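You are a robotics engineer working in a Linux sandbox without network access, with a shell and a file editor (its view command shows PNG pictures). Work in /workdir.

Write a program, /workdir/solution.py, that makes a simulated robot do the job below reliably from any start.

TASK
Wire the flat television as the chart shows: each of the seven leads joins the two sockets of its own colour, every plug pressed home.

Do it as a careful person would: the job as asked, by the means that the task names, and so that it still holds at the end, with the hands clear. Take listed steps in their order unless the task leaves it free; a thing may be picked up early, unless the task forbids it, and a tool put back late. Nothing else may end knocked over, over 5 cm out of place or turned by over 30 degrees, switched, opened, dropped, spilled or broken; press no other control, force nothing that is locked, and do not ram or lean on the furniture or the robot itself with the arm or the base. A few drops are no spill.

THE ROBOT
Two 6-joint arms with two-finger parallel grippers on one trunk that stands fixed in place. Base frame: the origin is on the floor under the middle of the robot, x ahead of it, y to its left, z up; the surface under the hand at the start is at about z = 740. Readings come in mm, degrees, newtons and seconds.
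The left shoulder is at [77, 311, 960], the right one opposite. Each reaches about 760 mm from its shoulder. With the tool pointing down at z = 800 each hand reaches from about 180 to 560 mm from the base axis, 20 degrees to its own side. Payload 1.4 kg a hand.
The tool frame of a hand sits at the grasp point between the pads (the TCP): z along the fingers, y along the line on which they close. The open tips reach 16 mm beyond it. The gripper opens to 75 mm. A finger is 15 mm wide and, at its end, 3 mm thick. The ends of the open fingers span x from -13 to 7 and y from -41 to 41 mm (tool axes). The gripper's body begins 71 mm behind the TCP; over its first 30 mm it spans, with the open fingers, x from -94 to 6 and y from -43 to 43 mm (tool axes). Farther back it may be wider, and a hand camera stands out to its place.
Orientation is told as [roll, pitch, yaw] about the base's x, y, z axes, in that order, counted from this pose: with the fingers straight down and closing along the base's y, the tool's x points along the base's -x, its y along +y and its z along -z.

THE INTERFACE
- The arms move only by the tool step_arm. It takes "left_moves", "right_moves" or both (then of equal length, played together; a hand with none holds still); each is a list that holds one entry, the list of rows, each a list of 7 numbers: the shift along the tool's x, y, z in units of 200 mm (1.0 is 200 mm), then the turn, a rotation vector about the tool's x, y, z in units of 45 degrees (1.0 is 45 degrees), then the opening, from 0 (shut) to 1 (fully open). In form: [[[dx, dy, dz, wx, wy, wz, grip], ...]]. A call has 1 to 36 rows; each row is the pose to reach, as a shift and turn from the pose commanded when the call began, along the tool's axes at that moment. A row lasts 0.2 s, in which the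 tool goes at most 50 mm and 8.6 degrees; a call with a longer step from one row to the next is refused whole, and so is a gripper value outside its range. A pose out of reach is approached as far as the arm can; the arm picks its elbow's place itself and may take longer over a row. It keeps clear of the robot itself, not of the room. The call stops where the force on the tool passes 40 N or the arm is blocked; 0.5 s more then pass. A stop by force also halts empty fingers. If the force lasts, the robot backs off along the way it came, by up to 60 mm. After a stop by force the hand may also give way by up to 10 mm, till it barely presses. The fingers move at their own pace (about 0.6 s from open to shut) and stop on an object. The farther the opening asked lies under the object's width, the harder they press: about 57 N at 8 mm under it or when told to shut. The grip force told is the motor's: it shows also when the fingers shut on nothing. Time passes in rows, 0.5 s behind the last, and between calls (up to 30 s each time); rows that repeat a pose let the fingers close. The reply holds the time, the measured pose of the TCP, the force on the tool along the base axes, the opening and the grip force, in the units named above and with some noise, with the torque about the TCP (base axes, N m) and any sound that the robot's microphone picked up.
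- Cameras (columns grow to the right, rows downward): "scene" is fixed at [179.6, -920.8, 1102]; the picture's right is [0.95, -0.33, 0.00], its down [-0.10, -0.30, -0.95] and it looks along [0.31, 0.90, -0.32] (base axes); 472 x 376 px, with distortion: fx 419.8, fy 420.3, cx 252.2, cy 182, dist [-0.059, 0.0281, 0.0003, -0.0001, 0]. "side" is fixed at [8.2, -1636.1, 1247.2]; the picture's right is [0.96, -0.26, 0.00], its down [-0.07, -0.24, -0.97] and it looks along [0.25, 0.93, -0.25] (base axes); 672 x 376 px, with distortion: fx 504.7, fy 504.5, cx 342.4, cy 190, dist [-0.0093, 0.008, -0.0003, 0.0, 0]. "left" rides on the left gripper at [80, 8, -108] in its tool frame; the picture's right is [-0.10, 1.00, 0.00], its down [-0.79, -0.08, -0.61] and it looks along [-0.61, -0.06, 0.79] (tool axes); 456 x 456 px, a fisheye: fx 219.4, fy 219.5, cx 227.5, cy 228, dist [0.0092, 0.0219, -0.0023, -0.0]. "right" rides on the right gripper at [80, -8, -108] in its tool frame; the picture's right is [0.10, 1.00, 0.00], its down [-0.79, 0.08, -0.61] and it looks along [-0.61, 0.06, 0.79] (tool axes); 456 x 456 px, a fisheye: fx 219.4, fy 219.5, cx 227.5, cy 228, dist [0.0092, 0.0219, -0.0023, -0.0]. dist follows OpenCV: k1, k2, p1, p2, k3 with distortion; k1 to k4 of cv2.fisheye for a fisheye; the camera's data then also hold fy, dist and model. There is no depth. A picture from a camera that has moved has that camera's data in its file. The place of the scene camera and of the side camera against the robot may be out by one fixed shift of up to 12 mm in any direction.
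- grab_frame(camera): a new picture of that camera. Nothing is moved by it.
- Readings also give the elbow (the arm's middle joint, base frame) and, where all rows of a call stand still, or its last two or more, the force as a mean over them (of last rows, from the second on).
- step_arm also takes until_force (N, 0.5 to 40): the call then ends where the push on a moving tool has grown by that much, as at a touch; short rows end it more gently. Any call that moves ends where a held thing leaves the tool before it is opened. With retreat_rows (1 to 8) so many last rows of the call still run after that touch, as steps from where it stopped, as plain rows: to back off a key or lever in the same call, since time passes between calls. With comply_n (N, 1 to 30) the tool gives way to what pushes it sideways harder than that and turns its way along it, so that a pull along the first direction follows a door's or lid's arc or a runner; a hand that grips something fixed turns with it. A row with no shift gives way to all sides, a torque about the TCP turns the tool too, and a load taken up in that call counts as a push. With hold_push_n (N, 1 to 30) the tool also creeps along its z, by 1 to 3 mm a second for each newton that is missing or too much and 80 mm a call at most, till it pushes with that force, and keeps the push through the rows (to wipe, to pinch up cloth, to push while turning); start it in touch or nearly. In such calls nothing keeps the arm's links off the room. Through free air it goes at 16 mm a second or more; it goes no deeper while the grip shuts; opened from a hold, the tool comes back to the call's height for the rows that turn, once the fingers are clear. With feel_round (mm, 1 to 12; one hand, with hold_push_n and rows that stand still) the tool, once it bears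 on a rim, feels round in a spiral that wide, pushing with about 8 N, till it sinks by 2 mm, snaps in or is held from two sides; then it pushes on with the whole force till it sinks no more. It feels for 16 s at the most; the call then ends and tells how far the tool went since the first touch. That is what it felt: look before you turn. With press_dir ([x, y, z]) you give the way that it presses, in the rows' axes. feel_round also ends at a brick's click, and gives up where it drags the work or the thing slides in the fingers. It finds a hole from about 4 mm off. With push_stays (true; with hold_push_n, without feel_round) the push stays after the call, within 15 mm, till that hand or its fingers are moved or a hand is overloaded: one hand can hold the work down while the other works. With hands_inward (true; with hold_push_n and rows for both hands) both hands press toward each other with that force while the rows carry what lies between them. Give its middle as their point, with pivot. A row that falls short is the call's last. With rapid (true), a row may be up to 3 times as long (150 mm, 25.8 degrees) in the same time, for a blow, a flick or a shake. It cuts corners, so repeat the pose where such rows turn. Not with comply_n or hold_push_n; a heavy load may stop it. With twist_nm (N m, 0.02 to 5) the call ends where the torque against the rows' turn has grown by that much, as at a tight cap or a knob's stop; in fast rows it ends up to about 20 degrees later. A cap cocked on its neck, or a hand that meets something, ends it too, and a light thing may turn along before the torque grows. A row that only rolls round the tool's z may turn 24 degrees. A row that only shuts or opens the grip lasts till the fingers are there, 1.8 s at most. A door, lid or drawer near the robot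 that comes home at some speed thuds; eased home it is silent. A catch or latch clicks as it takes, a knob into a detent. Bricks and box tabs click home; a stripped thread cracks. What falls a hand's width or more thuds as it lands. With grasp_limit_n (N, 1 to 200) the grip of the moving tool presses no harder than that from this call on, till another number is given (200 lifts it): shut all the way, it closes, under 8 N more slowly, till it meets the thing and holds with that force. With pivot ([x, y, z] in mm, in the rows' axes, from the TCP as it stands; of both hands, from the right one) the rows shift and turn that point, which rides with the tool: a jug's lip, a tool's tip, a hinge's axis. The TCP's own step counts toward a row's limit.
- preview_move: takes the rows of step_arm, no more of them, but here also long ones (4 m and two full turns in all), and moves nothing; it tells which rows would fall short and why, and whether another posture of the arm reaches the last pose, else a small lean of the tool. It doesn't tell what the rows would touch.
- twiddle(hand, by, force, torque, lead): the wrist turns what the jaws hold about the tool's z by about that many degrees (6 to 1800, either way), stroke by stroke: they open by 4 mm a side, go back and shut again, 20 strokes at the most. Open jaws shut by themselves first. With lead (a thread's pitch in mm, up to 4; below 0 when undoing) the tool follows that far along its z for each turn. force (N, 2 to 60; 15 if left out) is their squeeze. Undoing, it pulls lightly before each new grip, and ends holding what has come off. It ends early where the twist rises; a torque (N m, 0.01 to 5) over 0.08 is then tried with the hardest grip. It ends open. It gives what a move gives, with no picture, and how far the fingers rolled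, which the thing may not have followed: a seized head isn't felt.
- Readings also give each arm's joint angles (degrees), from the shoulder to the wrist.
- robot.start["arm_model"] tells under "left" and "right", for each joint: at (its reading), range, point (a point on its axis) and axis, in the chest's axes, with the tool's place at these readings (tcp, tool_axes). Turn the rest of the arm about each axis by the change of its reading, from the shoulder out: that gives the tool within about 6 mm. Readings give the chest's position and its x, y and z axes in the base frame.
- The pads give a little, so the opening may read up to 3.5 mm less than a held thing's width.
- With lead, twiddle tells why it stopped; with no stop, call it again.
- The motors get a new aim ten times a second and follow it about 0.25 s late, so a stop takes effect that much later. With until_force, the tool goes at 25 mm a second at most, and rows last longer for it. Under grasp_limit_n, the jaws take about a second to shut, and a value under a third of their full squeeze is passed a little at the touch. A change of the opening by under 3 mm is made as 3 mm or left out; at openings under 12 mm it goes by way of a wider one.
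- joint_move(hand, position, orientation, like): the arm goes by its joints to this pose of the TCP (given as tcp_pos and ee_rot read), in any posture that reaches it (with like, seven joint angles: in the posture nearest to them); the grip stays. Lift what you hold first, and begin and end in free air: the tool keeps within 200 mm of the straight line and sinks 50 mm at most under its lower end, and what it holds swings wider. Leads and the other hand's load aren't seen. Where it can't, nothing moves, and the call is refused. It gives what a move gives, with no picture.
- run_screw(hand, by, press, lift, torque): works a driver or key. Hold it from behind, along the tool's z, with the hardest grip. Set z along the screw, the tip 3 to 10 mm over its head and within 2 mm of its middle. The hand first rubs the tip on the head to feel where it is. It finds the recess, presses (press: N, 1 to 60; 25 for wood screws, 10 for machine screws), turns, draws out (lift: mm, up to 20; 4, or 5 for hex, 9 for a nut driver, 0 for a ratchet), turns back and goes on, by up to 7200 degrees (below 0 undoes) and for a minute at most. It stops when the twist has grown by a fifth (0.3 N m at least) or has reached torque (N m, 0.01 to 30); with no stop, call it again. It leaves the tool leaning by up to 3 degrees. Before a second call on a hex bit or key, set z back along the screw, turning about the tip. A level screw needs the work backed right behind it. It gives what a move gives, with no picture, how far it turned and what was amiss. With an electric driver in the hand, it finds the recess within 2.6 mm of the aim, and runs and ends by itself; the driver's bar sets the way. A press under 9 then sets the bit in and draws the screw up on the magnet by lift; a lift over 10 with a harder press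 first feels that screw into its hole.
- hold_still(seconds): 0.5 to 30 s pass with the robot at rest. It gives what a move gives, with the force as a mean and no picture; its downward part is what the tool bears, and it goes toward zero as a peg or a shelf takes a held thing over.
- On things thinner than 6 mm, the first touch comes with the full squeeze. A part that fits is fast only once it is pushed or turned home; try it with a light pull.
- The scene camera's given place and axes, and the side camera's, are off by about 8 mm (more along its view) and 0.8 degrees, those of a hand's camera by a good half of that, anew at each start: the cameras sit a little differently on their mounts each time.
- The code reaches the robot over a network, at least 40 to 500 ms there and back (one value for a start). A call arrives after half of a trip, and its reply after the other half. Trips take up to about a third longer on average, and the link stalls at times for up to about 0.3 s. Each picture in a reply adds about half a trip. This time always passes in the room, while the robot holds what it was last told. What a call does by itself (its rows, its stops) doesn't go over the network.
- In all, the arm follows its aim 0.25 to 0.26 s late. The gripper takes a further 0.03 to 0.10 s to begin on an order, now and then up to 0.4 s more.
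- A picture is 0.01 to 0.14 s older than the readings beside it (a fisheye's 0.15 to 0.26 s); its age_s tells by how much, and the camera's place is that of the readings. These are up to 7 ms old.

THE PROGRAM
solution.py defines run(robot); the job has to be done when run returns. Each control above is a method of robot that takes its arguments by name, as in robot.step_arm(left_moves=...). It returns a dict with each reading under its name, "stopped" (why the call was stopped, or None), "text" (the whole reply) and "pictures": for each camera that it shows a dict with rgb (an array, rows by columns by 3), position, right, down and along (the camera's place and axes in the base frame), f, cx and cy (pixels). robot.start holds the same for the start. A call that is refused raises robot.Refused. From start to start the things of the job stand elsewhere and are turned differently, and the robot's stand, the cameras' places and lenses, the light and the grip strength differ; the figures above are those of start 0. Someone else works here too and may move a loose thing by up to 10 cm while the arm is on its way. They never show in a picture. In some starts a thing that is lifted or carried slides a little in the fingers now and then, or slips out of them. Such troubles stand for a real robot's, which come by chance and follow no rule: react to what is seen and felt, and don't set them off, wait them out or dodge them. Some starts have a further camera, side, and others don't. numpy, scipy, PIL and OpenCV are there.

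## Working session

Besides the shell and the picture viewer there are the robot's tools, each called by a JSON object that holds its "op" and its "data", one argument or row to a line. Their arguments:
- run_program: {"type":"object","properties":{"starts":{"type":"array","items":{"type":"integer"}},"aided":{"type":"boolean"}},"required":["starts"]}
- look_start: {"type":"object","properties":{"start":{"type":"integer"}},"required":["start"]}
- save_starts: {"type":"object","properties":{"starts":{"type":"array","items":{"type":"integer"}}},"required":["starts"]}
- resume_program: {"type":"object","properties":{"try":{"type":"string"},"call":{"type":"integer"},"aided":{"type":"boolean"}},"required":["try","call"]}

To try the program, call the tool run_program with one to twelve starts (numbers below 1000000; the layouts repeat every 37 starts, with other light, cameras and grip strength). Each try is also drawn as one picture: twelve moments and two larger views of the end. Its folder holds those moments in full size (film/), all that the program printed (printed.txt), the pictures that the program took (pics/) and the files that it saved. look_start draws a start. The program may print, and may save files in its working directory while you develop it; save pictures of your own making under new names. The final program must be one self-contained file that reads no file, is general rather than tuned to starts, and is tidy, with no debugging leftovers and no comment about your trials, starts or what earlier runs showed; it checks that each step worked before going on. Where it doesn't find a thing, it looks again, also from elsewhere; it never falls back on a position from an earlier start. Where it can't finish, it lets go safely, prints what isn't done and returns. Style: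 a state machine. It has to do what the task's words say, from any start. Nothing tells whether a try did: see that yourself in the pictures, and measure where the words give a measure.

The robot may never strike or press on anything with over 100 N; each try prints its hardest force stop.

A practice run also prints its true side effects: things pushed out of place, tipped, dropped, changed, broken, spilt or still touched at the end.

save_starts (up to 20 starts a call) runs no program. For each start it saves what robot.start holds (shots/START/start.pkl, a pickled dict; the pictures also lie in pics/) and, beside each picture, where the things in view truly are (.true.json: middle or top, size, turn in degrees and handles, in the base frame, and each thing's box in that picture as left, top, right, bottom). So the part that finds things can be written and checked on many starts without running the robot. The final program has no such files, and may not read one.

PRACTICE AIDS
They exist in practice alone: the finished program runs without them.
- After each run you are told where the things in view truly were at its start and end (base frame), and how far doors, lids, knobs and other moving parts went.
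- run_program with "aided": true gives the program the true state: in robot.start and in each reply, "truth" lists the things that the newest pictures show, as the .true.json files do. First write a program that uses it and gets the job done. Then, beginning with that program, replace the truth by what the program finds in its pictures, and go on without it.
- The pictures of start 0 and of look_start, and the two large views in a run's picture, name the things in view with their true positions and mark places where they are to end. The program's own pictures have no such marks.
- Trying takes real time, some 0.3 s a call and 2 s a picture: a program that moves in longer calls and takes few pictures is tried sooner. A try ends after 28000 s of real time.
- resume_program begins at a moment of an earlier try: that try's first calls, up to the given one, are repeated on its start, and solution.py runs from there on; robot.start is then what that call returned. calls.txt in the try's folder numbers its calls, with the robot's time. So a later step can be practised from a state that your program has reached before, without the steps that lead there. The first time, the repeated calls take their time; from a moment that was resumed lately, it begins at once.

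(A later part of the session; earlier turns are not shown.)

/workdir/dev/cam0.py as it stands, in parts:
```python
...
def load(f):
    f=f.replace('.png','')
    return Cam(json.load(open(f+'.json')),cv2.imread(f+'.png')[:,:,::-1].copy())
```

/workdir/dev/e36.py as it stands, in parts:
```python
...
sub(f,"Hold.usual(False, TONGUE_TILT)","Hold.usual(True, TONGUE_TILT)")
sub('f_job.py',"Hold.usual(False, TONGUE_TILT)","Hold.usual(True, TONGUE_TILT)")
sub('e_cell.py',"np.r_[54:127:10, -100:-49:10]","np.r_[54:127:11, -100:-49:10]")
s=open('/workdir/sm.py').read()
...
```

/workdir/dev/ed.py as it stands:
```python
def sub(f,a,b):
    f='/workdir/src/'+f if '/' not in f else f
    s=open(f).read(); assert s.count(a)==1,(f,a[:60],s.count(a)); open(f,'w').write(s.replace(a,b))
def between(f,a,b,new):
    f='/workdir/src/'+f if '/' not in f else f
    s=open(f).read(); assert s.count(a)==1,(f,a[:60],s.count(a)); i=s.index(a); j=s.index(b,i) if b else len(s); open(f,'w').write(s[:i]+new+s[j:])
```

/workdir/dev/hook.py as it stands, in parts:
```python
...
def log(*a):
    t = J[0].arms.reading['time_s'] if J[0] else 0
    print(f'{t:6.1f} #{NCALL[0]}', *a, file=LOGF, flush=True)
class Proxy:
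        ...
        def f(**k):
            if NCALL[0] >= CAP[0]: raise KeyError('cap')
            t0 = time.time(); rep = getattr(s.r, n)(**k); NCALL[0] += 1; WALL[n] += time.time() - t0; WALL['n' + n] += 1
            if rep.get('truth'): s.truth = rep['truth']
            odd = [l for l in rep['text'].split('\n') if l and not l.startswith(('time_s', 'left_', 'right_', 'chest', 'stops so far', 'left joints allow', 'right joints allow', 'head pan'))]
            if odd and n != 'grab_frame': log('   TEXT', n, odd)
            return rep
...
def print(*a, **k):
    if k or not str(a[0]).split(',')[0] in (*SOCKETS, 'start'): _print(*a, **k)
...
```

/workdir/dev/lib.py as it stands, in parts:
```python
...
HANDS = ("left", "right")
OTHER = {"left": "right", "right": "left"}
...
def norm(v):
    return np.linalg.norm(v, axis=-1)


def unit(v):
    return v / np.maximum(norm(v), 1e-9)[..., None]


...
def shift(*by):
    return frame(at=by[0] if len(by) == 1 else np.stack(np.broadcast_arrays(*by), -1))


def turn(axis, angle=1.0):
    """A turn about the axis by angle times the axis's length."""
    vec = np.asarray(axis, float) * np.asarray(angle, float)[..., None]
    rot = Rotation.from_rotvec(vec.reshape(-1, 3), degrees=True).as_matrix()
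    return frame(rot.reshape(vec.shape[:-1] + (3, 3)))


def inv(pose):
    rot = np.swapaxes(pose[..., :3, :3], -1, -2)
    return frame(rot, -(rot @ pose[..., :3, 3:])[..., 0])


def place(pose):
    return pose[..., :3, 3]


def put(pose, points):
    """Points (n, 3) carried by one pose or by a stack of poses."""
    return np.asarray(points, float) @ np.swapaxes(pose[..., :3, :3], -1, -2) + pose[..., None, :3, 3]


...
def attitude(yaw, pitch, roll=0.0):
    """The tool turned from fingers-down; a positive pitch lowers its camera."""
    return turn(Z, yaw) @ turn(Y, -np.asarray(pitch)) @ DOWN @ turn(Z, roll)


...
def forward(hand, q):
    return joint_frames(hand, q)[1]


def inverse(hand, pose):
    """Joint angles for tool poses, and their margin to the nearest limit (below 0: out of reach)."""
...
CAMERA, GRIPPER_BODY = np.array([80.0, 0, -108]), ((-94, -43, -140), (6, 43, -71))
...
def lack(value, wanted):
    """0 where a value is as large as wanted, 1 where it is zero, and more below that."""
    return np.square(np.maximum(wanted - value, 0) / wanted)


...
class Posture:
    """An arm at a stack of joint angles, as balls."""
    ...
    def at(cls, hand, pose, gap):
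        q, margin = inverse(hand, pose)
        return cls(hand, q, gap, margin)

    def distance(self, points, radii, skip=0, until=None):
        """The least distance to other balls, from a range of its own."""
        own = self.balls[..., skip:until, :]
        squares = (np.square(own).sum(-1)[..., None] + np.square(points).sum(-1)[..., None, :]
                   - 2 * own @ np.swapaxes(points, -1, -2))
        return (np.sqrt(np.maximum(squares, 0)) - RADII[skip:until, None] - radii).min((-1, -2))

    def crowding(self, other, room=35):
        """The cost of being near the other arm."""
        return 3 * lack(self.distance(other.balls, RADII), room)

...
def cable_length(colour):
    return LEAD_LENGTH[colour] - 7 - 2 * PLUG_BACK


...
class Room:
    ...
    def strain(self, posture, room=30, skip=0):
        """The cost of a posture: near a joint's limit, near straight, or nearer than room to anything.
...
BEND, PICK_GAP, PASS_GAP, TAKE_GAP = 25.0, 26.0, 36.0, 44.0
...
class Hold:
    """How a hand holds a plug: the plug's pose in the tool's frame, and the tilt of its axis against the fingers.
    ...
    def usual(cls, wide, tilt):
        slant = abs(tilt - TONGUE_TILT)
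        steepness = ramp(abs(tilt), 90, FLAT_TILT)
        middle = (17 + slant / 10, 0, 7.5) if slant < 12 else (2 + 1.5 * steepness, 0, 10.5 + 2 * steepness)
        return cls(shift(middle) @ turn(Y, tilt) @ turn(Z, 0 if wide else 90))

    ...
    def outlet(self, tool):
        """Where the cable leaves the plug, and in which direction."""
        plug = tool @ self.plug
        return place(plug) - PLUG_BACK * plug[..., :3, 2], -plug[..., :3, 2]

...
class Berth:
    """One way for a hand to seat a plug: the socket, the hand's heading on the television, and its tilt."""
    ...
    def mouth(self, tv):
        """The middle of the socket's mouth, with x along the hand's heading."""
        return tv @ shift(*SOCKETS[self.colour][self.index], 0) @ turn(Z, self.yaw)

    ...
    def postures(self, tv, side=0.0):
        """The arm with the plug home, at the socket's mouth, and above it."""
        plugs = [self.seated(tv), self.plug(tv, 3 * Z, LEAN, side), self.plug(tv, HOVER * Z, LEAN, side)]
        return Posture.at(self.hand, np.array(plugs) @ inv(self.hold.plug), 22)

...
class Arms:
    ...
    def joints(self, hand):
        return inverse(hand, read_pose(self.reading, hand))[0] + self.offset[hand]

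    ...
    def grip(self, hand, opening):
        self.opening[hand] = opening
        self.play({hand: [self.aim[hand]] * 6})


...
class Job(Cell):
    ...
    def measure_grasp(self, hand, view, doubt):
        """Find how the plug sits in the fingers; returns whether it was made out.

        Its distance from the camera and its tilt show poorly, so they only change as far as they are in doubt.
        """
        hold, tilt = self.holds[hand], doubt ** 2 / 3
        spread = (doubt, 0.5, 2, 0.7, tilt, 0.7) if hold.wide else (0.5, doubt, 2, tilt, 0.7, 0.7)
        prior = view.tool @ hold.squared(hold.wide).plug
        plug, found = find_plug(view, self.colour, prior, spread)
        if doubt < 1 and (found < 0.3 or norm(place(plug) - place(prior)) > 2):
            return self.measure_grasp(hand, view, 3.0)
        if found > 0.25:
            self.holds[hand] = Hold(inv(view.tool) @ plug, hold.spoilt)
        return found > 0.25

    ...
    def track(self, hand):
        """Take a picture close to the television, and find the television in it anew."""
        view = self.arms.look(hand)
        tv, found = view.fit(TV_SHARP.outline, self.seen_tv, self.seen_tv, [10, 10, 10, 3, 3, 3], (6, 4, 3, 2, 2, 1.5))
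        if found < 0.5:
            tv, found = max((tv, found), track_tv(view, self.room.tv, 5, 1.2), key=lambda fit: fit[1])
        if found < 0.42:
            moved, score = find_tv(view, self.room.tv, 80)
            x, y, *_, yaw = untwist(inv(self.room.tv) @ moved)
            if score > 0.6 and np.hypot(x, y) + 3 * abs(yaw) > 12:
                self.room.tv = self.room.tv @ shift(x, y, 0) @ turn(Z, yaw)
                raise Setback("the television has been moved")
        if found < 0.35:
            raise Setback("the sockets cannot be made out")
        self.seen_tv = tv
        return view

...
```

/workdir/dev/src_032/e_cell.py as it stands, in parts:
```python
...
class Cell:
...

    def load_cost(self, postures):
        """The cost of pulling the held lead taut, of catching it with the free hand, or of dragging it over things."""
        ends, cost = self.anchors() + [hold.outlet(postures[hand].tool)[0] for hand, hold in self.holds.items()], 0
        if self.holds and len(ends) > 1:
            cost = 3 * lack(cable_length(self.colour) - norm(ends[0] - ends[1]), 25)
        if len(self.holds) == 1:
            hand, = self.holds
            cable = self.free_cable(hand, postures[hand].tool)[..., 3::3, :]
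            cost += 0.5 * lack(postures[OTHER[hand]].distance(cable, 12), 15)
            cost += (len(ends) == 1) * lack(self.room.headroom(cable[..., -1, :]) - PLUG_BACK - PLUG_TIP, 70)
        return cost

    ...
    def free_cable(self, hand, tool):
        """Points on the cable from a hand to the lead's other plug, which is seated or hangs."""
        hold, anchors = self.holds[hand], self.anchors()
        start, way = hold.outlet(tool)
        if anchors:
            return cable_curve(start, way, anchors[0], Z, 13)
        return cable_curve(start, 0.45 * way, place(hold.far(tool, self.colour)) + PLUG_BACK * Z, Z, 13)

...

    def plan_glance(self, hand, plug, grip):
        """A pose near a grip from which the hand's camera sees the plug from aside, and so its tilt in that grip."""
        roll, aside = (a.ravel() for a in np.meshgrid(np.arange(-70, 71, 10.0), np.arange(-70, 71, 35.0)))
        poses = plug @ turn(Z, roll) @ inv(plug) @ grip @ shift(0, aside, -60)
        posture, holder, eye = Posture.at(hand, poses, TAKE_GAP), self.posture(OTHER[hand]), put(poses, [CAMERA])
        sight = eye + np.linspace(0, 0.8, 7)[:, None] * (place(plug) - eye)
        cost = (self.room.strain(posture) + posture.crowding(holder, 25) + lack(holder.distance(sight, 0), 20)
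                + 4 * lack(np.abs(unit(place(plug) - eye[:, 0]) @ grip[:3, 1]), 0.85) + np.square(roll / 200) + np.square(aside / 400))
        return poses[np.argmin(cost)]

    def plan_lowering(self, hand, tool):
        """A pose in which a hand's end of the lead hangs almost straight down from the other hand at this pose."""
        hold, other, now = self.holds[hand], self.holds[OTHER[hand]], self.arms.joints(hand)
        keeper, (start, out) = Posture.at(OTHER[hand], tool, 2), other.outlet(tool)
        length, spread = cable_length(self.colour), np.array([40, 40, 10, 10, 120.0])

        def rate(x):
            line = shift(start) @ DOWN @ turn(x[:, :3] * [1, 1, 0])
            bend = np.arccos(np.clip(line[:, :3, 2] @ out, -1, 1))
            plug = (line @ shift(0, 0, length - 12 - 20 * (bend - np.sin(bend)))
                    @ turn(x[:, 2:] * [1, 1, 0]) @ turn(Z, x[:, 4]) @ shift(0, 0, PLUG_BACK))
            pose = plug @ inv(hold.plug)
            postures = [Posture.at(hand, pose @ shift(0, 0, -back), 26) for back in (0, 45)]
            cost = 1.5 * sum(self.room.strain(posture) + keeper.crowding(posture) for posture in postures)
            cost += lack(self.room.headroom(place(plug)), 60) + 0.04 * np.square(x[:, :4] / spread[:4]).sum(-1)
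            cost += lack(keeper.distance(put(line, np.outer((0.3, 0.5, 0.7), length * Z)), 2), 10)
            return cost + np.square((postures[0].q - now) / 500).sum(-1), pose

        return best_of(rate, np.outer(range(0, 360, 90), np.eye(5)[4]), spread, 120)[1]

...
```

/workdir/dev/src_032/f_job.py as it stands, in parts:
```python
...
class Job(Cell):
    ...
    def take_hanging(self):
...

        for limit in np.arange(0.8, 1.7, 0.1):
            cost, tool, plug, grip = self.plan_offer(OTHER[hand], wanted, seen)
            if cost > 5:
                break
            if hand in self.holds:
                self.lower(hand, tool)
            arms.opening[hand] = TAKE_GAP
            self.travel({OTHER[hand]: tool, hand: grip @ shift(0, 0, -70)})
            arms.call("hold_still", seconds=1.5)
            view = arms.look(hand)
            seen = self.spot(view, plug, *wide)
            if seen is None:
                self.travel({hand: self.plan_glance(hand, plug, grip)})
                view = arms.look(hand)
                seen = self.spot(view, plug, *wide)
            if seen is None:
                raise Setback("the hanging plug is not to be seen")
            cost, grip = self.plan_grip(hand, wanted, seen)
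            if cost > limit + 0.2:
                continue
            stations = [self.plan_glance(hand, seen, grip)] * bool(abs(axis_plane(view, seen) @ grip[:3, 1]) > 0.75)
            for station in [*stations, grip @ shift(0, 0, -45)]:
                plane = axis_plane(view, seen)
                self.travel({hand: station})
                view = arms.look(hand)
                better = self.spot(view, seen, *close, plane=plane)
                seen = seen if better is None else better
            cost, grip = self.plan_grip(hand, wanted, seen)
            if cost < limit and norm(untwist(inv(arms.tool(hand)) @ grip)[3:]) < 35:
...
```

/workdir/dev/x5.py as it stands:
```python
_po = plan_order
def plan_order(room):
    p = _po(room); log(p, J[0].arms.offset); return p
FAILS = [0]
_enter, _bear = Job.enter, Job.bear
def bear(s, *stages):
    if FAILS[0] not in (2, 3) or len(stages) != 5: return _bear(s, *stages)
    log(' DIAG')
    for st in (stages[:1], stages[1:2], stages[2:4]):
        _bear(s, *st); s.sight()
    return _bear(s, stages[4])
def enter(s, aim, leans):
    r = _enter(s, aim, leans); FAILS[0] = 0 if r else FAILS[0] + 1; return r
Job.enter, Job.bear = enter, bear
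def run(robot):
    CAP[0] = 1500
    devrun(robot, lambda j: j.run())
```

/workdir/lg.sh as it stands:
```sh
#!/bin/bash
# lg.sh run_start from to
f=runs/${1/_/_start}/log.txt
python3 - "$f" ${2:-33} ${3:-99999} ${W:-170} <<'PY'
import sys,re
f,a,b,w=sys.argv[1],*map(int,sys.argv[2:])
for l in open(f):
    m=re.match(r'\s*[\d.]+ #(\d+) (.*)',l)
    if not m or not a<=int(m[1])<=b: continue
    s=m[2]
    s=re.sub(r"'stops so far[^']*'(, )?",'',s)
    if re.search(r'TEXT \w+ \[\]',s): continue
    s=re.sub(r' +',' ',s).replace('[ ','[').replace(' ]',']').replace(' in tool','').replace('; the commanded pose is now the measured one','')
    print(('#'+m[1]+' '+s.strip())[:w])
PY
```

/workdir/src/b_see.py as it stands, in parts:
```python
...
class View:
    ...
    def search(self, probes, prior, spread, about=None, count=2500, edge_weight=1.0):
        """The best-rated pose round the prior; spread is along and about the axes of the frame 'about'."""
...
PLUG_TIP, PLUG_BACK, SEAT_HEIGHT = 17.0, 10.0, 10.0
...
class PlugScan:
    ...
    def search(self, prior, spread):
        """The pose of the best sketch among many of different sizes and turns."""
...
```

View /workdir/v/a.png

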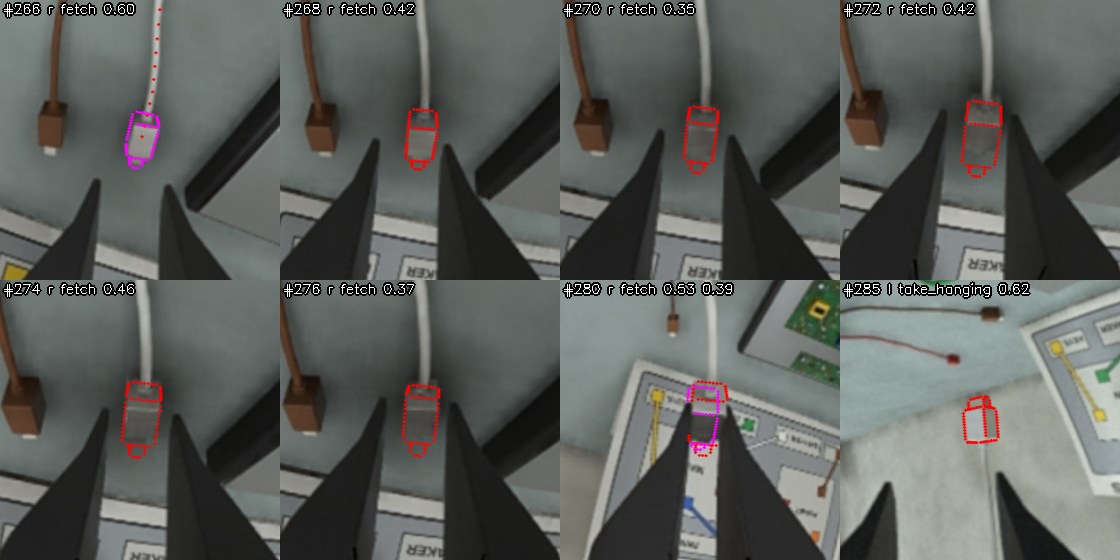

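```bash
cd /workdir/dev && cat > tk.py <<'EOF'
from lv import *
import re
def nums(s): return [float(x) for x in re.findall(r'-?\d+\.?\d*',s)]
rows=[]
for run in ('030','031','032'):
  for d in sorted(glob.glob(f'/workdir/runs/{run}_start*')):
    L=pickle.load(open(d+'/L.pkl','rb')); lines=open(d+'/log.txt').read().split('\n')
    offers=[];state=None
    for i,l in enumerate(lines):
        w=l.split()
        if len(w)<3 or w[1][0]!='#': continue
        n=int(w[1][1:])
        if w[2].isupper() and w[2] not in('TEXT','ENTER','PRESS','FEEL','DIAG','ARMS'): prev,state=state,l
        if w[2]=='offer': x=nums(l.split('offer')[1]); offers.append(shift(x[1:4])@attitude(*x[4:]))
        if w[2]=='lower' and 'TAKE_OVER' in state and 'TAKE_HANGING' in prev:
            g=w[3]; k=OTHER[g]; x=nums(l.split(g)[1]); G1=shift(x[:3])@attitude(*x[3:]); K1=offers[-1]; G0=offers[-2]
            K0=[r for r in L if r['n']<=n and r['h']==k][-1]['tool']; col=state.split()[3]
            H={h:Hold.usual(m[3]=='w',int(m[1])) for h in HANDS for m in [re.search(r"'%s': \((-?\d+), (-?\d+), '(\w)'\)"%h,state)]}
            t=np.linspace(0,1,11)[:,None]; P={h:forward(h,inverse(h,a)[0]*(1-t)+t*inverse(h,b)[0]) for h,a,b in((g,G0,G1),(k,K0,K1))}
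            (a,u),(b,v)=H[g].outlet(P[g]),H[k].outlet(P[k]); c=unit(b-a)
            ba,bb=np.degrees(np.arccos((u*c).sum(-1))),np.degrees(np.arccos(-(v*c).sum(-1)))
            nxt=[r for r in L if r['n']>n and r['state']=='take_hanging' and r['colour']==col][:3]; tilt=None
            for r in nxt[:1]:
                T=[q for q in r['truth'] or [] if q['name']==col+' plug']
                fit=[f for q in nxt for f in q['fits'] if f[0]=='plug' and f[5]>.55]
                tilt=np.degrees(np.arccos(-fit[-1][4][2,2])) if fit else 99
            if tilt is not None: rows.append((tilt,f"{d[-11:]} {n} {col[:3]} g{H[g].tilt:.0f} k{H[k].tilt:.0f} tilt {tilt:.0f} | rel {ba.max():.0f} at {norm(b-a)[ba.argmax()]:.0f} start {ba[0]:.0f} | keep {bb.max():.0f} | chord {norm(b-a).min():.0f} {norm(b-a).max()-cable_length(col):.0f}"))
for t,s in sorted(rows): print(s)
EOF
python tk.py
```

```text
/032_start0 481 whi g81 k60 tilt 4 | rel 100 at 94 start 90 | keep 113 | chord 29 -12
/032_start0 855 blu g86 k63 tilt 7 | rel 117 at 49 start 96 | keep 115 | chord 24 -15
032_start10 424 gre g85 k62 tilt 9 | rel 112 at 50 start 90 | keep 88 | chord 33 -3
/032_start0 1026 yel g87 k63 tilt 14 | rel 101 at 153 start 101 | keep 122 | chord 37 -29
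030_start10 682 gre g87 k62 tilt 15 | rel 104 at 69 start 85 | keep 105 | chord 31 -22
/032_start4 257 yel g88 k64 tilt 16 | rel 136 at 46 start 103 | keep 132 | chord 23 -29
030_start12 1064 bro g88 k62 tilt 17 | rel 97 at 69 start 81 | keep 105 | chord 37 -8
/031_start3 178 whi g87 k64 tilt 17 | rel 131 at 50 start 104 | keep 104 | chord 29 -20
/032_start6 655 yel g85 k63 tilt 17 | rel 103 at 87 start 90 | keep 102 | chord 27 -20
030_start12 837 yel g74 k63 tilt 18 | rel 91 at 171 start 91 | keep 111 | chord 56 -16
/030_start1 562 yel g-67 k64 tilt 19 | rel 55 at 128 start 50 | keep 104 | chord 57 -1
032_start13 479 yel g87 k66 tilt 20 | rel 112 at 133 start 104 | keep 80 | chord 71 -23
/032_start4 487 whi g104 k60 tilt 22 | rel 94 at 182 start 94 | keep 86 | chord 58 -20
/032_start6 775 bro g86 k63 tilt 23 | rel 78 at 105 start 69 | keep 112 | chord 35 -2
/032_start5 938 yel g86 k63 tilt 25 | rel 106 at 201 start 106 | keep 145 | chord 35 -28
/032_start1 570 yel g-50 k63 tilt 25 | rel 72 at 135 start 69 | keep 132 | chord 53 -7
032_start18 965 bro g87 k63 tilt 26 | rel 126 at 41 start 114 | keep 124 | chord 12 -29
030_start14 824 yel g86 k63 tilt 31 | rel 115 at 123 start 114 | keep 92 | chord 38 -20
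/030_start4 1141 yel g-48 k64 tilt 35 | rel 67 at 165 start 64 | keep 100 | chord 44 -12
/030_start6 383 yel g88 k64 tilt 50 | rel 92 at 204 start 92 | keep 130 | chord 75 -25
/030_start6 545 bro g-93 k62 tilt 53 | rel 150 at 28 start 36 | keep 103 | chord 28 -3
/030_start4 313 whi g83 k63 tilt 99 | rel 82 at 119 start 76 | keep 104 | chord 45 -18
030_start12 185 whi g83 k65 tilt 99 | rel 103 at 64 start 84 | keep 100 | chord 27 -18
032_start18 1329 whi g109 k71 tilt 99 | rel 118 at 72 start 114 | keep 115 | chord 17 -19
032_start18 295 whi g-78 k64 tilt 99 | rel 135 at 36 start 34 | keep 162 | chord 36 1
```

```bash
cd /workdir/dev && sed -i 's/ | chord {norm(b-a).min():.0f} {norm(b-a).max()-cable_length(col):.0f}"))/ | chord {norm(b-a).min():.0f} E {E.max():.0f} tw {tw:.0f}"))/; s/^            nxt=\[r for r in L if r\[.n.\]>n/            sp=(b-a)\/cable_length(col); E=8-4*(u*v).sum(-1)-12*((u-v)*sp).sum(-1)+12*(sp**2).sum(-1)\n            Rr=inv(P[g]@H[g].plug)@(P[k]@H[k].plug); tw=np.degrees(2*np.arccos(np.clip(np.prod([np.sign(a_@b_) for a_,b_ in zip(Rotation.from_matrix(Rr[:-1,:3,:3]).as_quat(),Rotation.from_matrix(Rr[1:,:3,:3]).as_quat())])*Rotation.from_matrix(Rr[0,:3,:3]).as_quat()@Rotation.from_matrix(Rr[-1,:3,:3]).as_quat(),-1,1)))\n&/' tk.py && python tk.py | cut -c1-200 | awk '{print $1,$2,$3,$4,$7,$10,$17,$20,"E",$22,"tw",$24}'
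```

```text
/032_start0 481 whi g81 4 100 113 29 E 9 tw 119
/032_start0 855 blu g86 7 117 115 24 E 8 tw 94
032_start10 424 gre g85 9 112 88 33 E 7 tw 127
/032_start0 1026 yel g87 14 101 122 37 E 9 tw 66
030_start10 682 gre g87 15 104 105 31 E 8 tw 114
/032_start4 257 yel g88 16 136 132 23 E 9 tw 72
030_start12 1064 bro g88 17 97 105 37 E 7 tw 91
/031_start3 178 whi g87 17 131 104 29 E 8 tw 107
/032_start6 655 yel g85 17 103 102 27 E 6 tw 96
030_start12 837 yel g74 18 91 111 56 E 7 tw 117
/030_start1 562 yel g-67 19 55 104 57 E 8 tw 149
032_start13 479 yel g87 20 112 80 71 E 8 tw 65
/032_start4 487 whi g104 22 94 86 58 E 6 tw 96
/032_start6 775 bro g86 23 78 112 35 E 8 tw 158
/032_start5 938 yel g86 25 106 145 35 E 10 tw 102
/032_start1 570 yel g-50 25 72 132 53 E 9 tw 119
032_start18 965 bro g87 26 126 124 12 E 8 tw 73
030_start14 824 yel g86 31 115 92 38 E 9 tw 146
/030_start4 1141 yel g-48 35 67 100 44 E 7 tw 179
/030_start6 383 yel g88 50 92 130 75 E 10 tw 87
/030_start6 545 bro g-93 53 150 103 28 E 9 tw 158
/030_start4 313 whi g83 99 82 104 45 E 8 tw 150
030_start12 185 whi g83 99 103 100 27 E 7 tw 126
032_start18 1329 whi g109 99 118 115 17 E 9 tw 98
032_start18 295 whi g-78 99 135 162 36 E 14 tw 145
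```

```bash
cd /workdir/dev && cat > e1.py <<'EOF'
from ed import *
f='e_cell.py'
sub(f,'''    def load_cost(self, postures):
''','''    def looping(self, tools):
        """The cost of bending the lead towards a loop between the two hands; it would keep the kink."""
        (start, out), (end, back) = (self.holds[hand].outlet(tools[hand]) for hand in HANDS)
        span = (end - start) / cable_length(self.colour)
        bending = 8 - 4 * (out * back).sum(-1) + 12 * (span * (span - out + back)).sum(-1)
        return 0.3 * lack(norm(span), 0.45) + 0.4 * lack(14 - bending, 6)

    def load_cost(self, postures):
''')
sub(f,'''        if len(self.holds) == 1:
            hand, = self.holds
''','''        if len(self.holds) == 2:
            cost += self.looping({hand: postures[hand].tool for hand in HANDS})
        elif self.holds:
            hand, = self.holds
''')
sub(f,'length - 12 - 20 *','length - 25 - 20 *')
sub(f,'''            return cost + np.square((postures[0].q - now) / 500).sum(-1), pose
''','''            cost += sum(self.looping({posture.hand: forward(posture.hand, share * posture.q + (1 - share) * now[posture.hand])
                                      for posture in (keeper, postures[0])}) for share in (0.35, 0.65)) / 2
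            return cost + np.square((postures[0].q - now[hand]) / 500).sum(-1), pose
''')
sub(f,'''self.holds[OTHER[hand]], self.arms.joints(hand)
''','''self.holds[OTHER[hand]], {name: self.arms.joints(name) for name in HANDS}
''')
EOF
python e1.py; cd ..; ./build.sh dev/x5.py; R=228 S=380 N=3 python dev/lv.py 032_6:56-58,62 032_5:76-81 032_5:710-712 032_13:149-156; W=120 ./lg.sh 032_6 53 70 | grep -v "opt \|gripcost" | sed 's/ err.*$//'
```

```text
#53 plug r 0.65 [5.2 0.3 16.6] 58 -89 d [0.3 -1.5 -1. -0. 0.5 0.9]
#53 TAKE_HANGING white left 52 ('right', ('white', 1), 90, False) {'right': (58, -1, 'n')}
#53 offer 0.61 [319. -42. 1091.] [64. 30. -50.]
#56 plug l 0.31 [-7.5 36. 95.5] 55 66 d [-23. -32.5 -2.4 -10.5 11.6 6.8]
#56 plug l 0.31 [-8.5 36.3 97.8] 54 66 d [-22. -34.8 -1.7 -9.6 12.1 7.1]
#56 plug l 0.27 [-8.3 36.3 98.] 55 67 d [-21.9 -34.8 -1.4 -9.8 12. 7.3]
#58 plug l 0.23 [-8.5 46. 72.2] 47 -16 d [-11.1 -1.1 -11.5 3.2 -1.9 54.7]
#58 plug l 0.33 [-19.1 49.7 90.7] 41 54 d [-21.7 -19.6 -8. 10.1 3.6 -55.7]
#58 plug l 0.28 [11.6 -28.5 44.7] 39 19 d [70.4 5.8 -14.6 4.7 21.6 -87.3]
#58 SETBACK the hanging plug is not to be seen
#58 RECOVER white left {'right': (58, -1, 'n')}
#59 TAKE_HANGING white left 52 ('right', ('white', 1), 90, False) {'right': (58, -1, 'n')}
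#59 offer 0.63 [329. -59. 1083.] [69. 30. -46.]
#62 plug l 0.39 [-10.3 28.5 49.8] 51 10 d [-37.9 -1. -30.5 0.8 0.5 -51.7]
#62 plug l 0.35 [-10. 28.4 49.] 50 10 d [-38.3 -0.3 -30.7 1. 1. -51.7]
#62 plug l 0.35 [-9.9 28.4 48.9] 50 10 d [-38.3 -0.1 -30.8 1.1 1.1 -51.8]
#64 plug l 0.23 [-14. 63.4 59.7] 56 90 d [-25.8 9.9 -25.1 -6.1 -7.8 -19.2]
#64 plug l 0.26 [-11.8 60.7 55.9] 59 -68 d [-21.8 13.1 -25.9 -8.8 -1.1 2.9]
#64 plug l 0.20 [16.3 -15.9 38.8] 27 11 d [60.9 16.8 -16.3 20.1 20.2 -95.6]
#64 SETBACK the hanging plug is not to be seen
#64 RECOVER white left {'right': (58, -1, 'n')}
#65 TAKE_HANGING white left 52 ('left', ('white', 1), -90, False) {'right': (58, -1, 'n')}
#65 offer 0.60 [333. -65. 1091.] [54. 28. -64.]
#68 plug l 0.37 [7. 37.9 68.3] 48 -74 d [-38.5 -7.1 -9.8 4.3 0.6 45.5]
#68 plug l 0.37 [6.3 38.1 70.] 48 -74 d [-37.8 -8.8 -9.3 3.8 0.7 45.8]
#68 plug l 0.37 [6.3 38.1 70.] 48 -74 d [-37.8 -8.8 -9.3 3.8 0.7 45.8]
#70 plug l 0.57 [19.7 -8.4 49.5] 47 52 d [-31.5 -20. -4.9 4.7 3.8 41.6]
#70 plug l 0.56 [19.7 -8.4 49.5] 47 52 d [-31.5 -20. -5. 4.7 3.8 41.6]
#70 plug l 0.56 [19.7 -8.4 49.5] 47 52 d [-31.6 -20. -5. 4.7 3.8 41.6]
```

View /workdir/v/a.png

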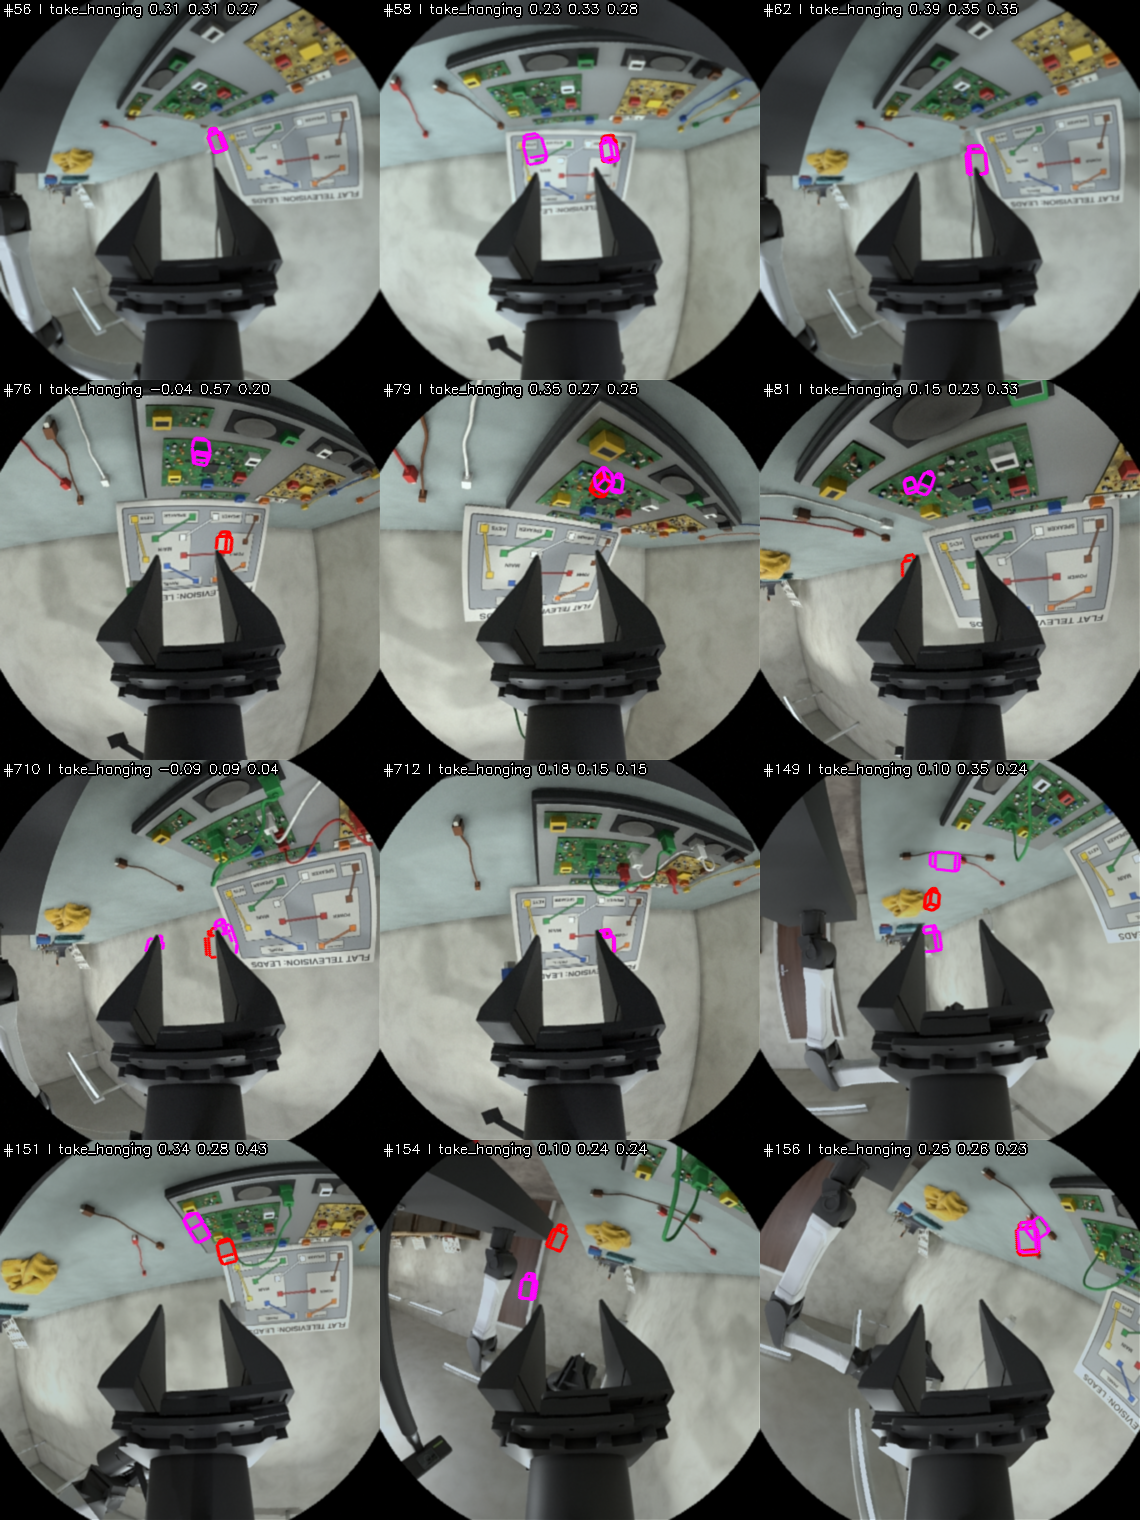

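```bash
cd /workdir/dev && cat > e1.py <<'EOF'
from ed import *
f='e_cell.py'
between(f,'    def plan_glance(self','    def plan_lowering(self','''    def plan_glance(self, hand, tool, plug, grip, aside=True):
        """A pose near a grip from which the hand sees the plug that hangs from the other hand's tool, clear of the fingers.

        From aside, it sees the tilt that the plug would have in that grip.
        """
        x = np.array([*product((0, -25, -50), range(-70, 71, 35), (-60, -85), range(-70, 71, 10))], float)
        poses = plug @ turn(Z, x[:, 3]) @ inv(plug) @ grip @ shift(x[:, :3])
        posture, holder, eye = Posture.at(hand, poses, TAKE_GAP), Posture.at(OTHER[hand], tool, 8), put(poses, [CAMERA])
        sight = eye + np.linspace(0, 0.8, 7)[:, None] * (place(plug) - eye)
        cost = (self.room.strain(posture) + posture.crowding(holder, 25) + lack(holder.distance(sight, 0), 20)
                + lack(posture.distance(self.free_cable(OTHER[hand], tool)[4:], 2), 45)
                + 4 * aside * lack(np.abs(unit(place(plug) - eye[:, 0]) @ grip[:3, 1]), 0.85)
                + np.square((x + [50, 0, 70, 0]) / [90, 400, 200, 200]).sum(-1))
        return poses[np.argmin(cost)]

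''')
f='f_job.py'
sub(f,'''hand: grip @ shift(0, 0, -70)})''','''hand: self.plan_glance(hand, tool, plug, grip, aside=False)})''')
sub(f,'''self.plan_glance(hand, plug, grip)''','''self.plan_glance(hand, tool, plug, grip)''')
sub(f,'''self.plan_glance(hand, seen, grip)''','''self.plan_glance(hand, tool, seen, grip)''')
EOF
python e1.py; cd ..; ./build.sh dev/x5.py; f(){ W=125 ./lg.sh $@ | grep -v "opt \|gripcost\|push " | sed 's/ err.*$//'; }; f 032_5 596 628; echo; f 032_6 280 294; echo; f 032_18 120 130;  echo; f 031_3 445 452
```

```text
#596 plug l 0.74 [-2.5 3.8 13.4] 60 89 d [0.5 -1.7 0.2 0.5 -0.5 0.3]
#598 plug l 0.72 [-1.7 2.9 15.3] 60 88 d [0.3 1.1 -0.4 -0.4 0.8 -0.2]
#599 grip left 0 gap 12.2 z [405.1 -15. 940.2]
#600 grip right 26.0 gap 25.8 z [420.9 -47.9 927.3]
#602 plug l 0.75 [0.5 0.6 14.6] 60 87 d [0.6 -1.7 1.5 -0.1 -0.4 -3.3]
#602 plug l 0.72 [1.3 0.7 13.6] 62 87 d [0.7 -3. 1.7 2.4 -0.1 -2.7]
#602 SEAT red left ('left', ('red', 1), -90, False) {'left': (62, 4, 'n')}
#605 plug l 0.68 [1.2 1. 13.6] 62 -89 d [1. 0. -0.1 -0. -4.9 0.8]
#605 tip [9. 17.4 57.3] h 59.8 rot [10.8 13.2 -4.2] true [23.2 26.1 57.6] 176.0 18
#607 plug l 0.58 [1.3 0.7 13.7] 62 -88 d [0.7 0. 0.2 0. 0.3 1.6]
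#607 tip [3.7 21.9 23.1] h 24.0 rot [21.1 12.5 -3.] true [18.3 30. 23.6] 178.0 23
#609 plug l 0.59 [1.3 0.5 13.7] 62 -88 d [0.5 0. 0. 0. -0.6 1.8]
#609 tip [-1.1 9.1 11.9] h 11.6 rot [12.4 13.5 -1.6] true [12.7 18.4 12.9] 180.0 16
#611 plug l 0.61 [1.3 0.6 13.7] 62 -88 d [0.6 0. -0.1 -0. -0.3 1.7]
#611 tip [-3.5 5.6 9.6] h 8.6 rot [13. 13.5 -1.2] true [10.6 14.4 10.2] -180.0 16
#613 plug l 0.69 [1.4 0.4 13.8] 62 -88 d [0.4 0. 0.2 -0. -0.3 2.4]
#613 tip [-4.9 3.1 7.] h 5.7 rot [12.1 14. -2.2] true [9.6 12.4 7.8] 180.0 16
#616 plug l 0.12 [1.5 -0.6 13.9] 62 -89 d [-0.6 -0. 0.1 0. -0.1 0.9]
#616 plug l 0.12 [0.9 -0.6 14.7] 62 -89 d [-0.6 1. 0. -0.4 -0.1 0.8]
#616 SETBACK the plug has shifted in the fingers
#616 RECOVER red left {'left': (62, 4, 'n')}
#617 rise lag [6.1 6.8]
#618 SEAT red left ('left', ('red', 1), -90, False) {'left': (62, 4, 'n')}
#621 plug l 0.58 [0.9 0.9 13.6] 62 -89 d [0.9 0. -0.5 0. -4. 1.3]
#621 tip [-0.7 4.9 47.8] h 47.7 rot [9.5 12.5 0.2] true [10.9 15.5 48.6] -179.0 16
#623 plug l 0.69 [1. 0.5 13.7] 62 -89 d [0.5 0. 0.1 0. 0.4 1.4]
#623 tip [-3.1 3.6 10.4] h 9.5 rot [16.3 13.9 -2.2] true [10.5 12.3 11.1] 178.0 19
#626 plug l 0.09 [1.6 -0.6 14.] 62 -89 d [-0.6 -0. 0.6 -0. 0.3 0.6]
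#626 plug l 0.09 [2.1 -0.6 13.1] 59 -89 d [-0.6 -1. 0.7 -3.7 0.1 0.7]
#626 SETBACK the plug has shifted in the fingers
#626 RECOVER red left {'left': (62, 5, 'n')}
#627 rise lag [8.4 8.9]
#628 TAKE_OVER red right -90 ('left', ('red', 1), -90, False) {'left': (62, 5, 'n')}
#628 pass 0.07 [384. 18. 927.] [-32. 39. 123.] [107. 60. 94.]

#281 plug l 0.42 [1.3 0.4 9.6] 60 -90 d [0.4 0. 0.3 0. -0.1 0.5]
#281 tip [-4.2 -2.5 3.6] h 2.1 rot [-11.4 17.5 3.1] true [-0.9 -7.4 0.3] -165.0 16
#283 plug l 0.42 [1.3 0.5 9.6] 60 -87 d [0.5 0. -0. 0. 0.3 2.9]
#283 tip [-1.2 -2.1 7.1] h 6.7 rot [-11.9 17. -0.3] true [2.5 -7. 4.2] -166.0 16
#284 DIAG
#286 plug l 0.45 [1.3 0.4 9.7] 60 -88 d [0.4 0. 0. 0. 0.1 2.]
#286 tip [0.8 -2.3 2.1] h 2.4 rot [-12.3 15.9 2.3] true [3.8 -6.7 1.] -164.0 16
#288 plug l 0.65 [1.1 -0.1 9.6] 60 -89 d [-0.1 0. -0.2 0. -1.1 1.3]
#288 tip [-5.8 35.8 -8.8] h -11.2 rot [-3.6 18.9 5.3] true [-2.6 31.7 -11.8] -163.0 13
#290 plug l 0.44 [1.2 0.4 9.7] 60 -87 d [0.4 0. 0.1 0. -0.2 2.9]
#290 tip [18.2 14.3 -9.4] h -3.5 rot [-5.3 14.7 -1.1] true [19.5 12. -12.3] -168.0 10
#292 plug l 0.32 [-1.3 1.8 8.3] 60 90 d [1.8 0. -2.8 0. 3.4 -0.2]
#292 plug l 0.16 [-26.4 0.4 45.1] 61 -88 d [0.4 44.5 -6.3 0.6 8.9 2.2]
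#292 SETBACK the plug has shifted in the fingers
#292 RECOVER blue right {'left': (60, 6, 'n')}
#293 rise lag [14.4 13.5]
#294 SEAT blue right ('left', ('blue', 1), -90, False) {'left': (60, 6, 'n')}

#120 plug r 0.79 [2.6 -0.2 13.1] 56 88 d [-0.2 0. 0.1 0. 0.1 -2.2]
#120 tip [-3.4 3.9 6.] h 4.6 rot [12.3 17. 0.9]
#122 plug r 0.74 [2.5 -0.2 13.1] 56 88 d [-0.2 0. -0. 0. -0. -2.4]
#122 tip [-3.9 4. 6.] h 4.3 rot [12.1 17.4 -1.6]
#125 plug r 0.29 [1.9 -0.1 12.7] 56 88 d [-0.1 0. -0.7 -0. 0.4 -1.7]
#125 plug r 0.24 [-8.2 0.6 25.5] 52 89 d [0.6 16.3 -1.8 -3.7 0.1 -0.7]
#125 SETBACK the plug has shifted in the fingers
#125 RECOVER green left {'right': (56, 3, 'n'), 'left': (53, 5, 'n')}
#130 rise lag [17.1 12.9]
#130 SEAT green left ('right', ('green', 1), 90, False) {'right': (56, 3, 'n'), 'left': (53, 5, 'n')}

#446 plug r 0.61 [3.1 -0.2 13.4] 55 87 d [-0.2 0. -0. 0. 0.7 -2.6]
#446 tip [2.4 -13.3 15.3] h 16.2 rot [-14.5 12. 0.6] true [22.3 -15.4 16.6] -2.0 18
#449 plug r 0.72 [3.2 -0.4 13.5] 55 89 d [-0.4 0. 0.1 -0. 0. -1.4]
#449 tip [-0.7 3.1 7.6] h 7.3 rot [11.7 16.1 -3.2] true [18.7 0.4 8.7] -8.0 18
#452 plug r 0.26 [-0.6 0. 10.9] 55 88 d [0. 0. -4.6 0. 2.3 -2.]
#452 plug r 0.40 [-5.1 0.6 22.2] 65 88 d [0.6 11.9 -1.8 9.5 1. -1.5]
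#452 SETBACK the plug has shifted in the fingers
#452 RECOVER blue left {'right': (65, 7, 'n'), 'left': (52, 2, 'n')}
```

```bash
cd /workdir && R=55 S=280 N=4 python dev/lv.py 032_5:613-616 032_18:122-125 031_3:449-452 032_6:286-292 && cp v/a.png v/b.png && RAW=1 R=55 S=280 N=4 python dev/lv.py 032_5:616 032_18:125 031_3:452 032_6:288 && python -c "
import cv2,numpy as np
a,b=cv2.imread('v/b.png'),cv2.imread('v/a.png'); cv2.imwrite('v/a.png',np.vstack([a,b]))"; W=125 ./lg.sh 032_5 613 616 | grep push;  W=125 ./lg.sh 032_6 283 292 | grep push
```

```text
#615 push [-0.9 -5.3 -13.] F [-5.9 -4.2 7.1]
#285 push [1.2 -0.8 -6.] F [1.4 -0.8 5.2]
#287 push [7.4 -1.7 -8.] F [-5.7 1.8 0.6]
#289 push [3.5 -8.6 -9.9] F [-3.1 1.4 2.8]
#291 push [1.8 -5.2 -13.] F [5.2 -2.9 4.8]
```

View /workdir/v/a.png

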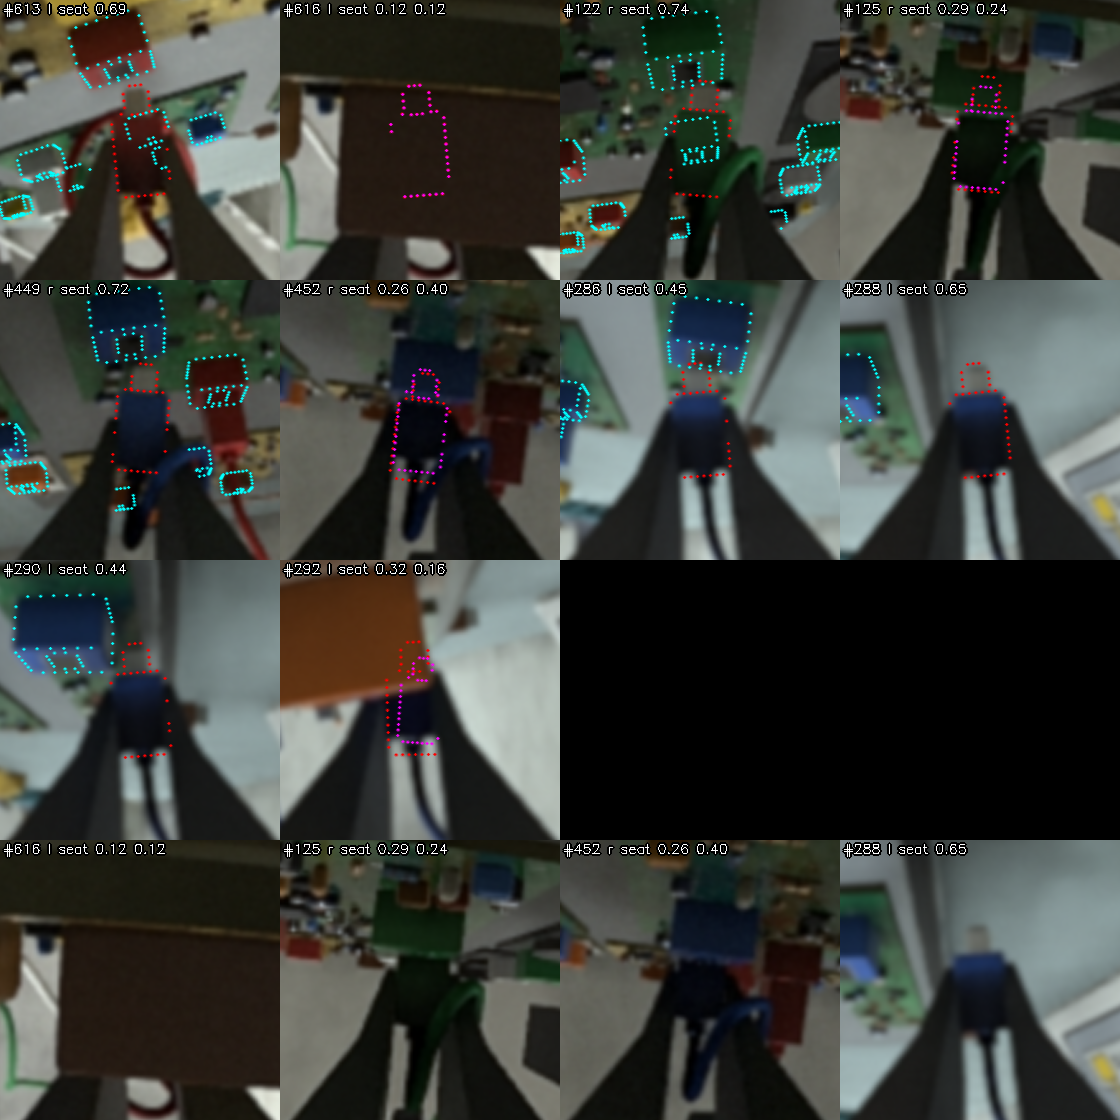

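```bash
cd /workdir/dev && cat > te.py <<'EOF'
from u import *
import re
rows=[]
for run in ('030','031','032'):
  for d in sorted(glob.glob(f'/workdir/runs/{run}_start*')):
    L=pickle.load(open(d+'/L.pkl','rb')); lines=open(d+'/log.txt').read().split('\n'); idx={r['n']:i for i,r in enumerate(L)}
    for i,l in enumerate(lines):
        w=l.split()
        if len(w)<3: continue
        sh=w[2]=='SETBACK' and ('shifted' in l or 'made out' in l or 'been moved' in l) and any('push' in x for x in lines[i-5:i])
        if w[2]!='ENTER' and not sh: continue
        n=int(w[1][1:])
        if n not in idx: continue
        a,b=L[idx[n]-1],L[idx[n]]
        if 'berth' not in a: continue
        B=Berth(*a['berth'][:4],round(a['berth'][4])); tv=[f for f in a['fits'] if f[0]=='tv'][-1][1]; pl=[f for f in a['fits'] if f[0]=='plug'][-1][4]
        tip=put(inv(B.mouth(tv))@b['tool']@inv(a['tool'])@pl,[PLUG_TIP*Z])[0]
        res='S' if sh else 'F' if w[-1]=='False' else next(('P' if x.endswith('True') else 'p') for x in lines[i:] if ' PRESS' in x) if any(' PRESS' in x for x in lines[i:]) else '?'
        vis=lines[i-1].split('tip')[1][:26] if 'tip' in lines[i-1] else ''
        rows.append((res,tip,f'{d[-11:]} {n} {B.hold.wide} {vis}'))
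P=np.array([t for r,t,_ in rows if r=='P']); print(len(P)); print(np.percentile(P,[0,2,10,50,90,98,100],axis=0).T)
np.set_printoptions(precision=1)
for r,t,s in sorted(rows,key=lambda x:(x[0],norm(x[1][:2]))):
    if r!='P' and norm(t[:2])<9: print(r,t,re.sub(' +',' ',s))
print(sum(r=='F' for r,_,_ in rows))
EOF
python te.py
```

```text
230
[[-8.47 -5.76 -2.97  0.41  3.5   5.34  9.6 ]
 [-5.12 -4.55 -3.77  0.3   3.81  4.67  6.37]
 [-8.26 -6.46 -5.3  -3.55 -1.72 -0.81  0.58]]
F [-1.1 -0.8  1. ] 030_start12 490 False [-5.8 2.8 2.2] h 0.8 ro
F [-1.5 -2.8 -4.2] 032_start10 709 False [-3.7 -2. -4. ] h -4.3 r
F [-1.3 -3.  -4.2] 032_start13 215 False [-3.8 -1.6 -1.7] h -3.2 r
F [-3.3 -0.5 -4.7] 032_start10 721 False [-5.7 -2. -5.1] h -5.7 r
F [-2.  -3.1 -5.2] 032_start10 760 False [-10.6 -1.5 -5.4] h -6.
F [-3.2 -2.3 -4.1] 032_start10 800 False [-5. -1.9 -3. ] h -3.5 r
F [-1.1 -3.8 -3.8] /032_start4 671 False [-5.3 -2.8 -1.4] h -1.9 r
F [-4.7  0.6 -1.9] /032_start5 826 False [-2.4 -0. 1.4] h 1.0 ro
F [-4.4  4.  -4.2] 030_start10 323 True [-4.5 1.9 -1.2] h -2.2 r
F [ 5.4  2.8 -0.4] /030_start2 583 False [3.5 1. 1.5] h 2.2 rot [
F [-7.   0.5 -4.2] 032_start10 747 False [-5.5 -1.8 -5.7] h -6.2 r
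F [ 7.   4.5 -1. ] /030_start2 573 False [4.9 1.5 1.3] h 2.3 rot [
F [ 1.7 -8.3 -0.1] 032_start10 785 False [-0.4 -7.3 -0. ] h -0.1 r
S [-1.  -2.6 -3.3] /030_start2 243 False 
S [ 0.   3.1 -3.8] /032_start6 732 False 
S [ 2.  -4.5 -3.7] /030_start8 1129 False 
S [-2.8 -4.3 -4.4] 030_start14 720 True 
S [-3.  -4.3 -4.8] 030_start14 709 True 
S [ 1.7  5.4 -3.8] /030_start1 859 False 
S [-6.2 -2.5 -6.1] 030_start12 709 True 
p [-3.  -0.4  1.4] /032_start0 403 False [-5.5 -0. 0.4] h -2.3 r
p [-3.9 -1.8  0.5] /032_start5 323 False [-5.1 -0.2 -0.1] h -2.4 r
p [-5.7 -0.4  0.7] /032_start6 551 False [-7.2 0.7 0.7] h -3.1 r
p [-5.8  1.6  1.2] /032_start5 341 False [-6.2 -0.3 0.5] h -2.4 r
p [-7.9 -3.5 -1.3] /032_start4 780 True [-6.9 1.3 1.1] h -0.6 r
60
```

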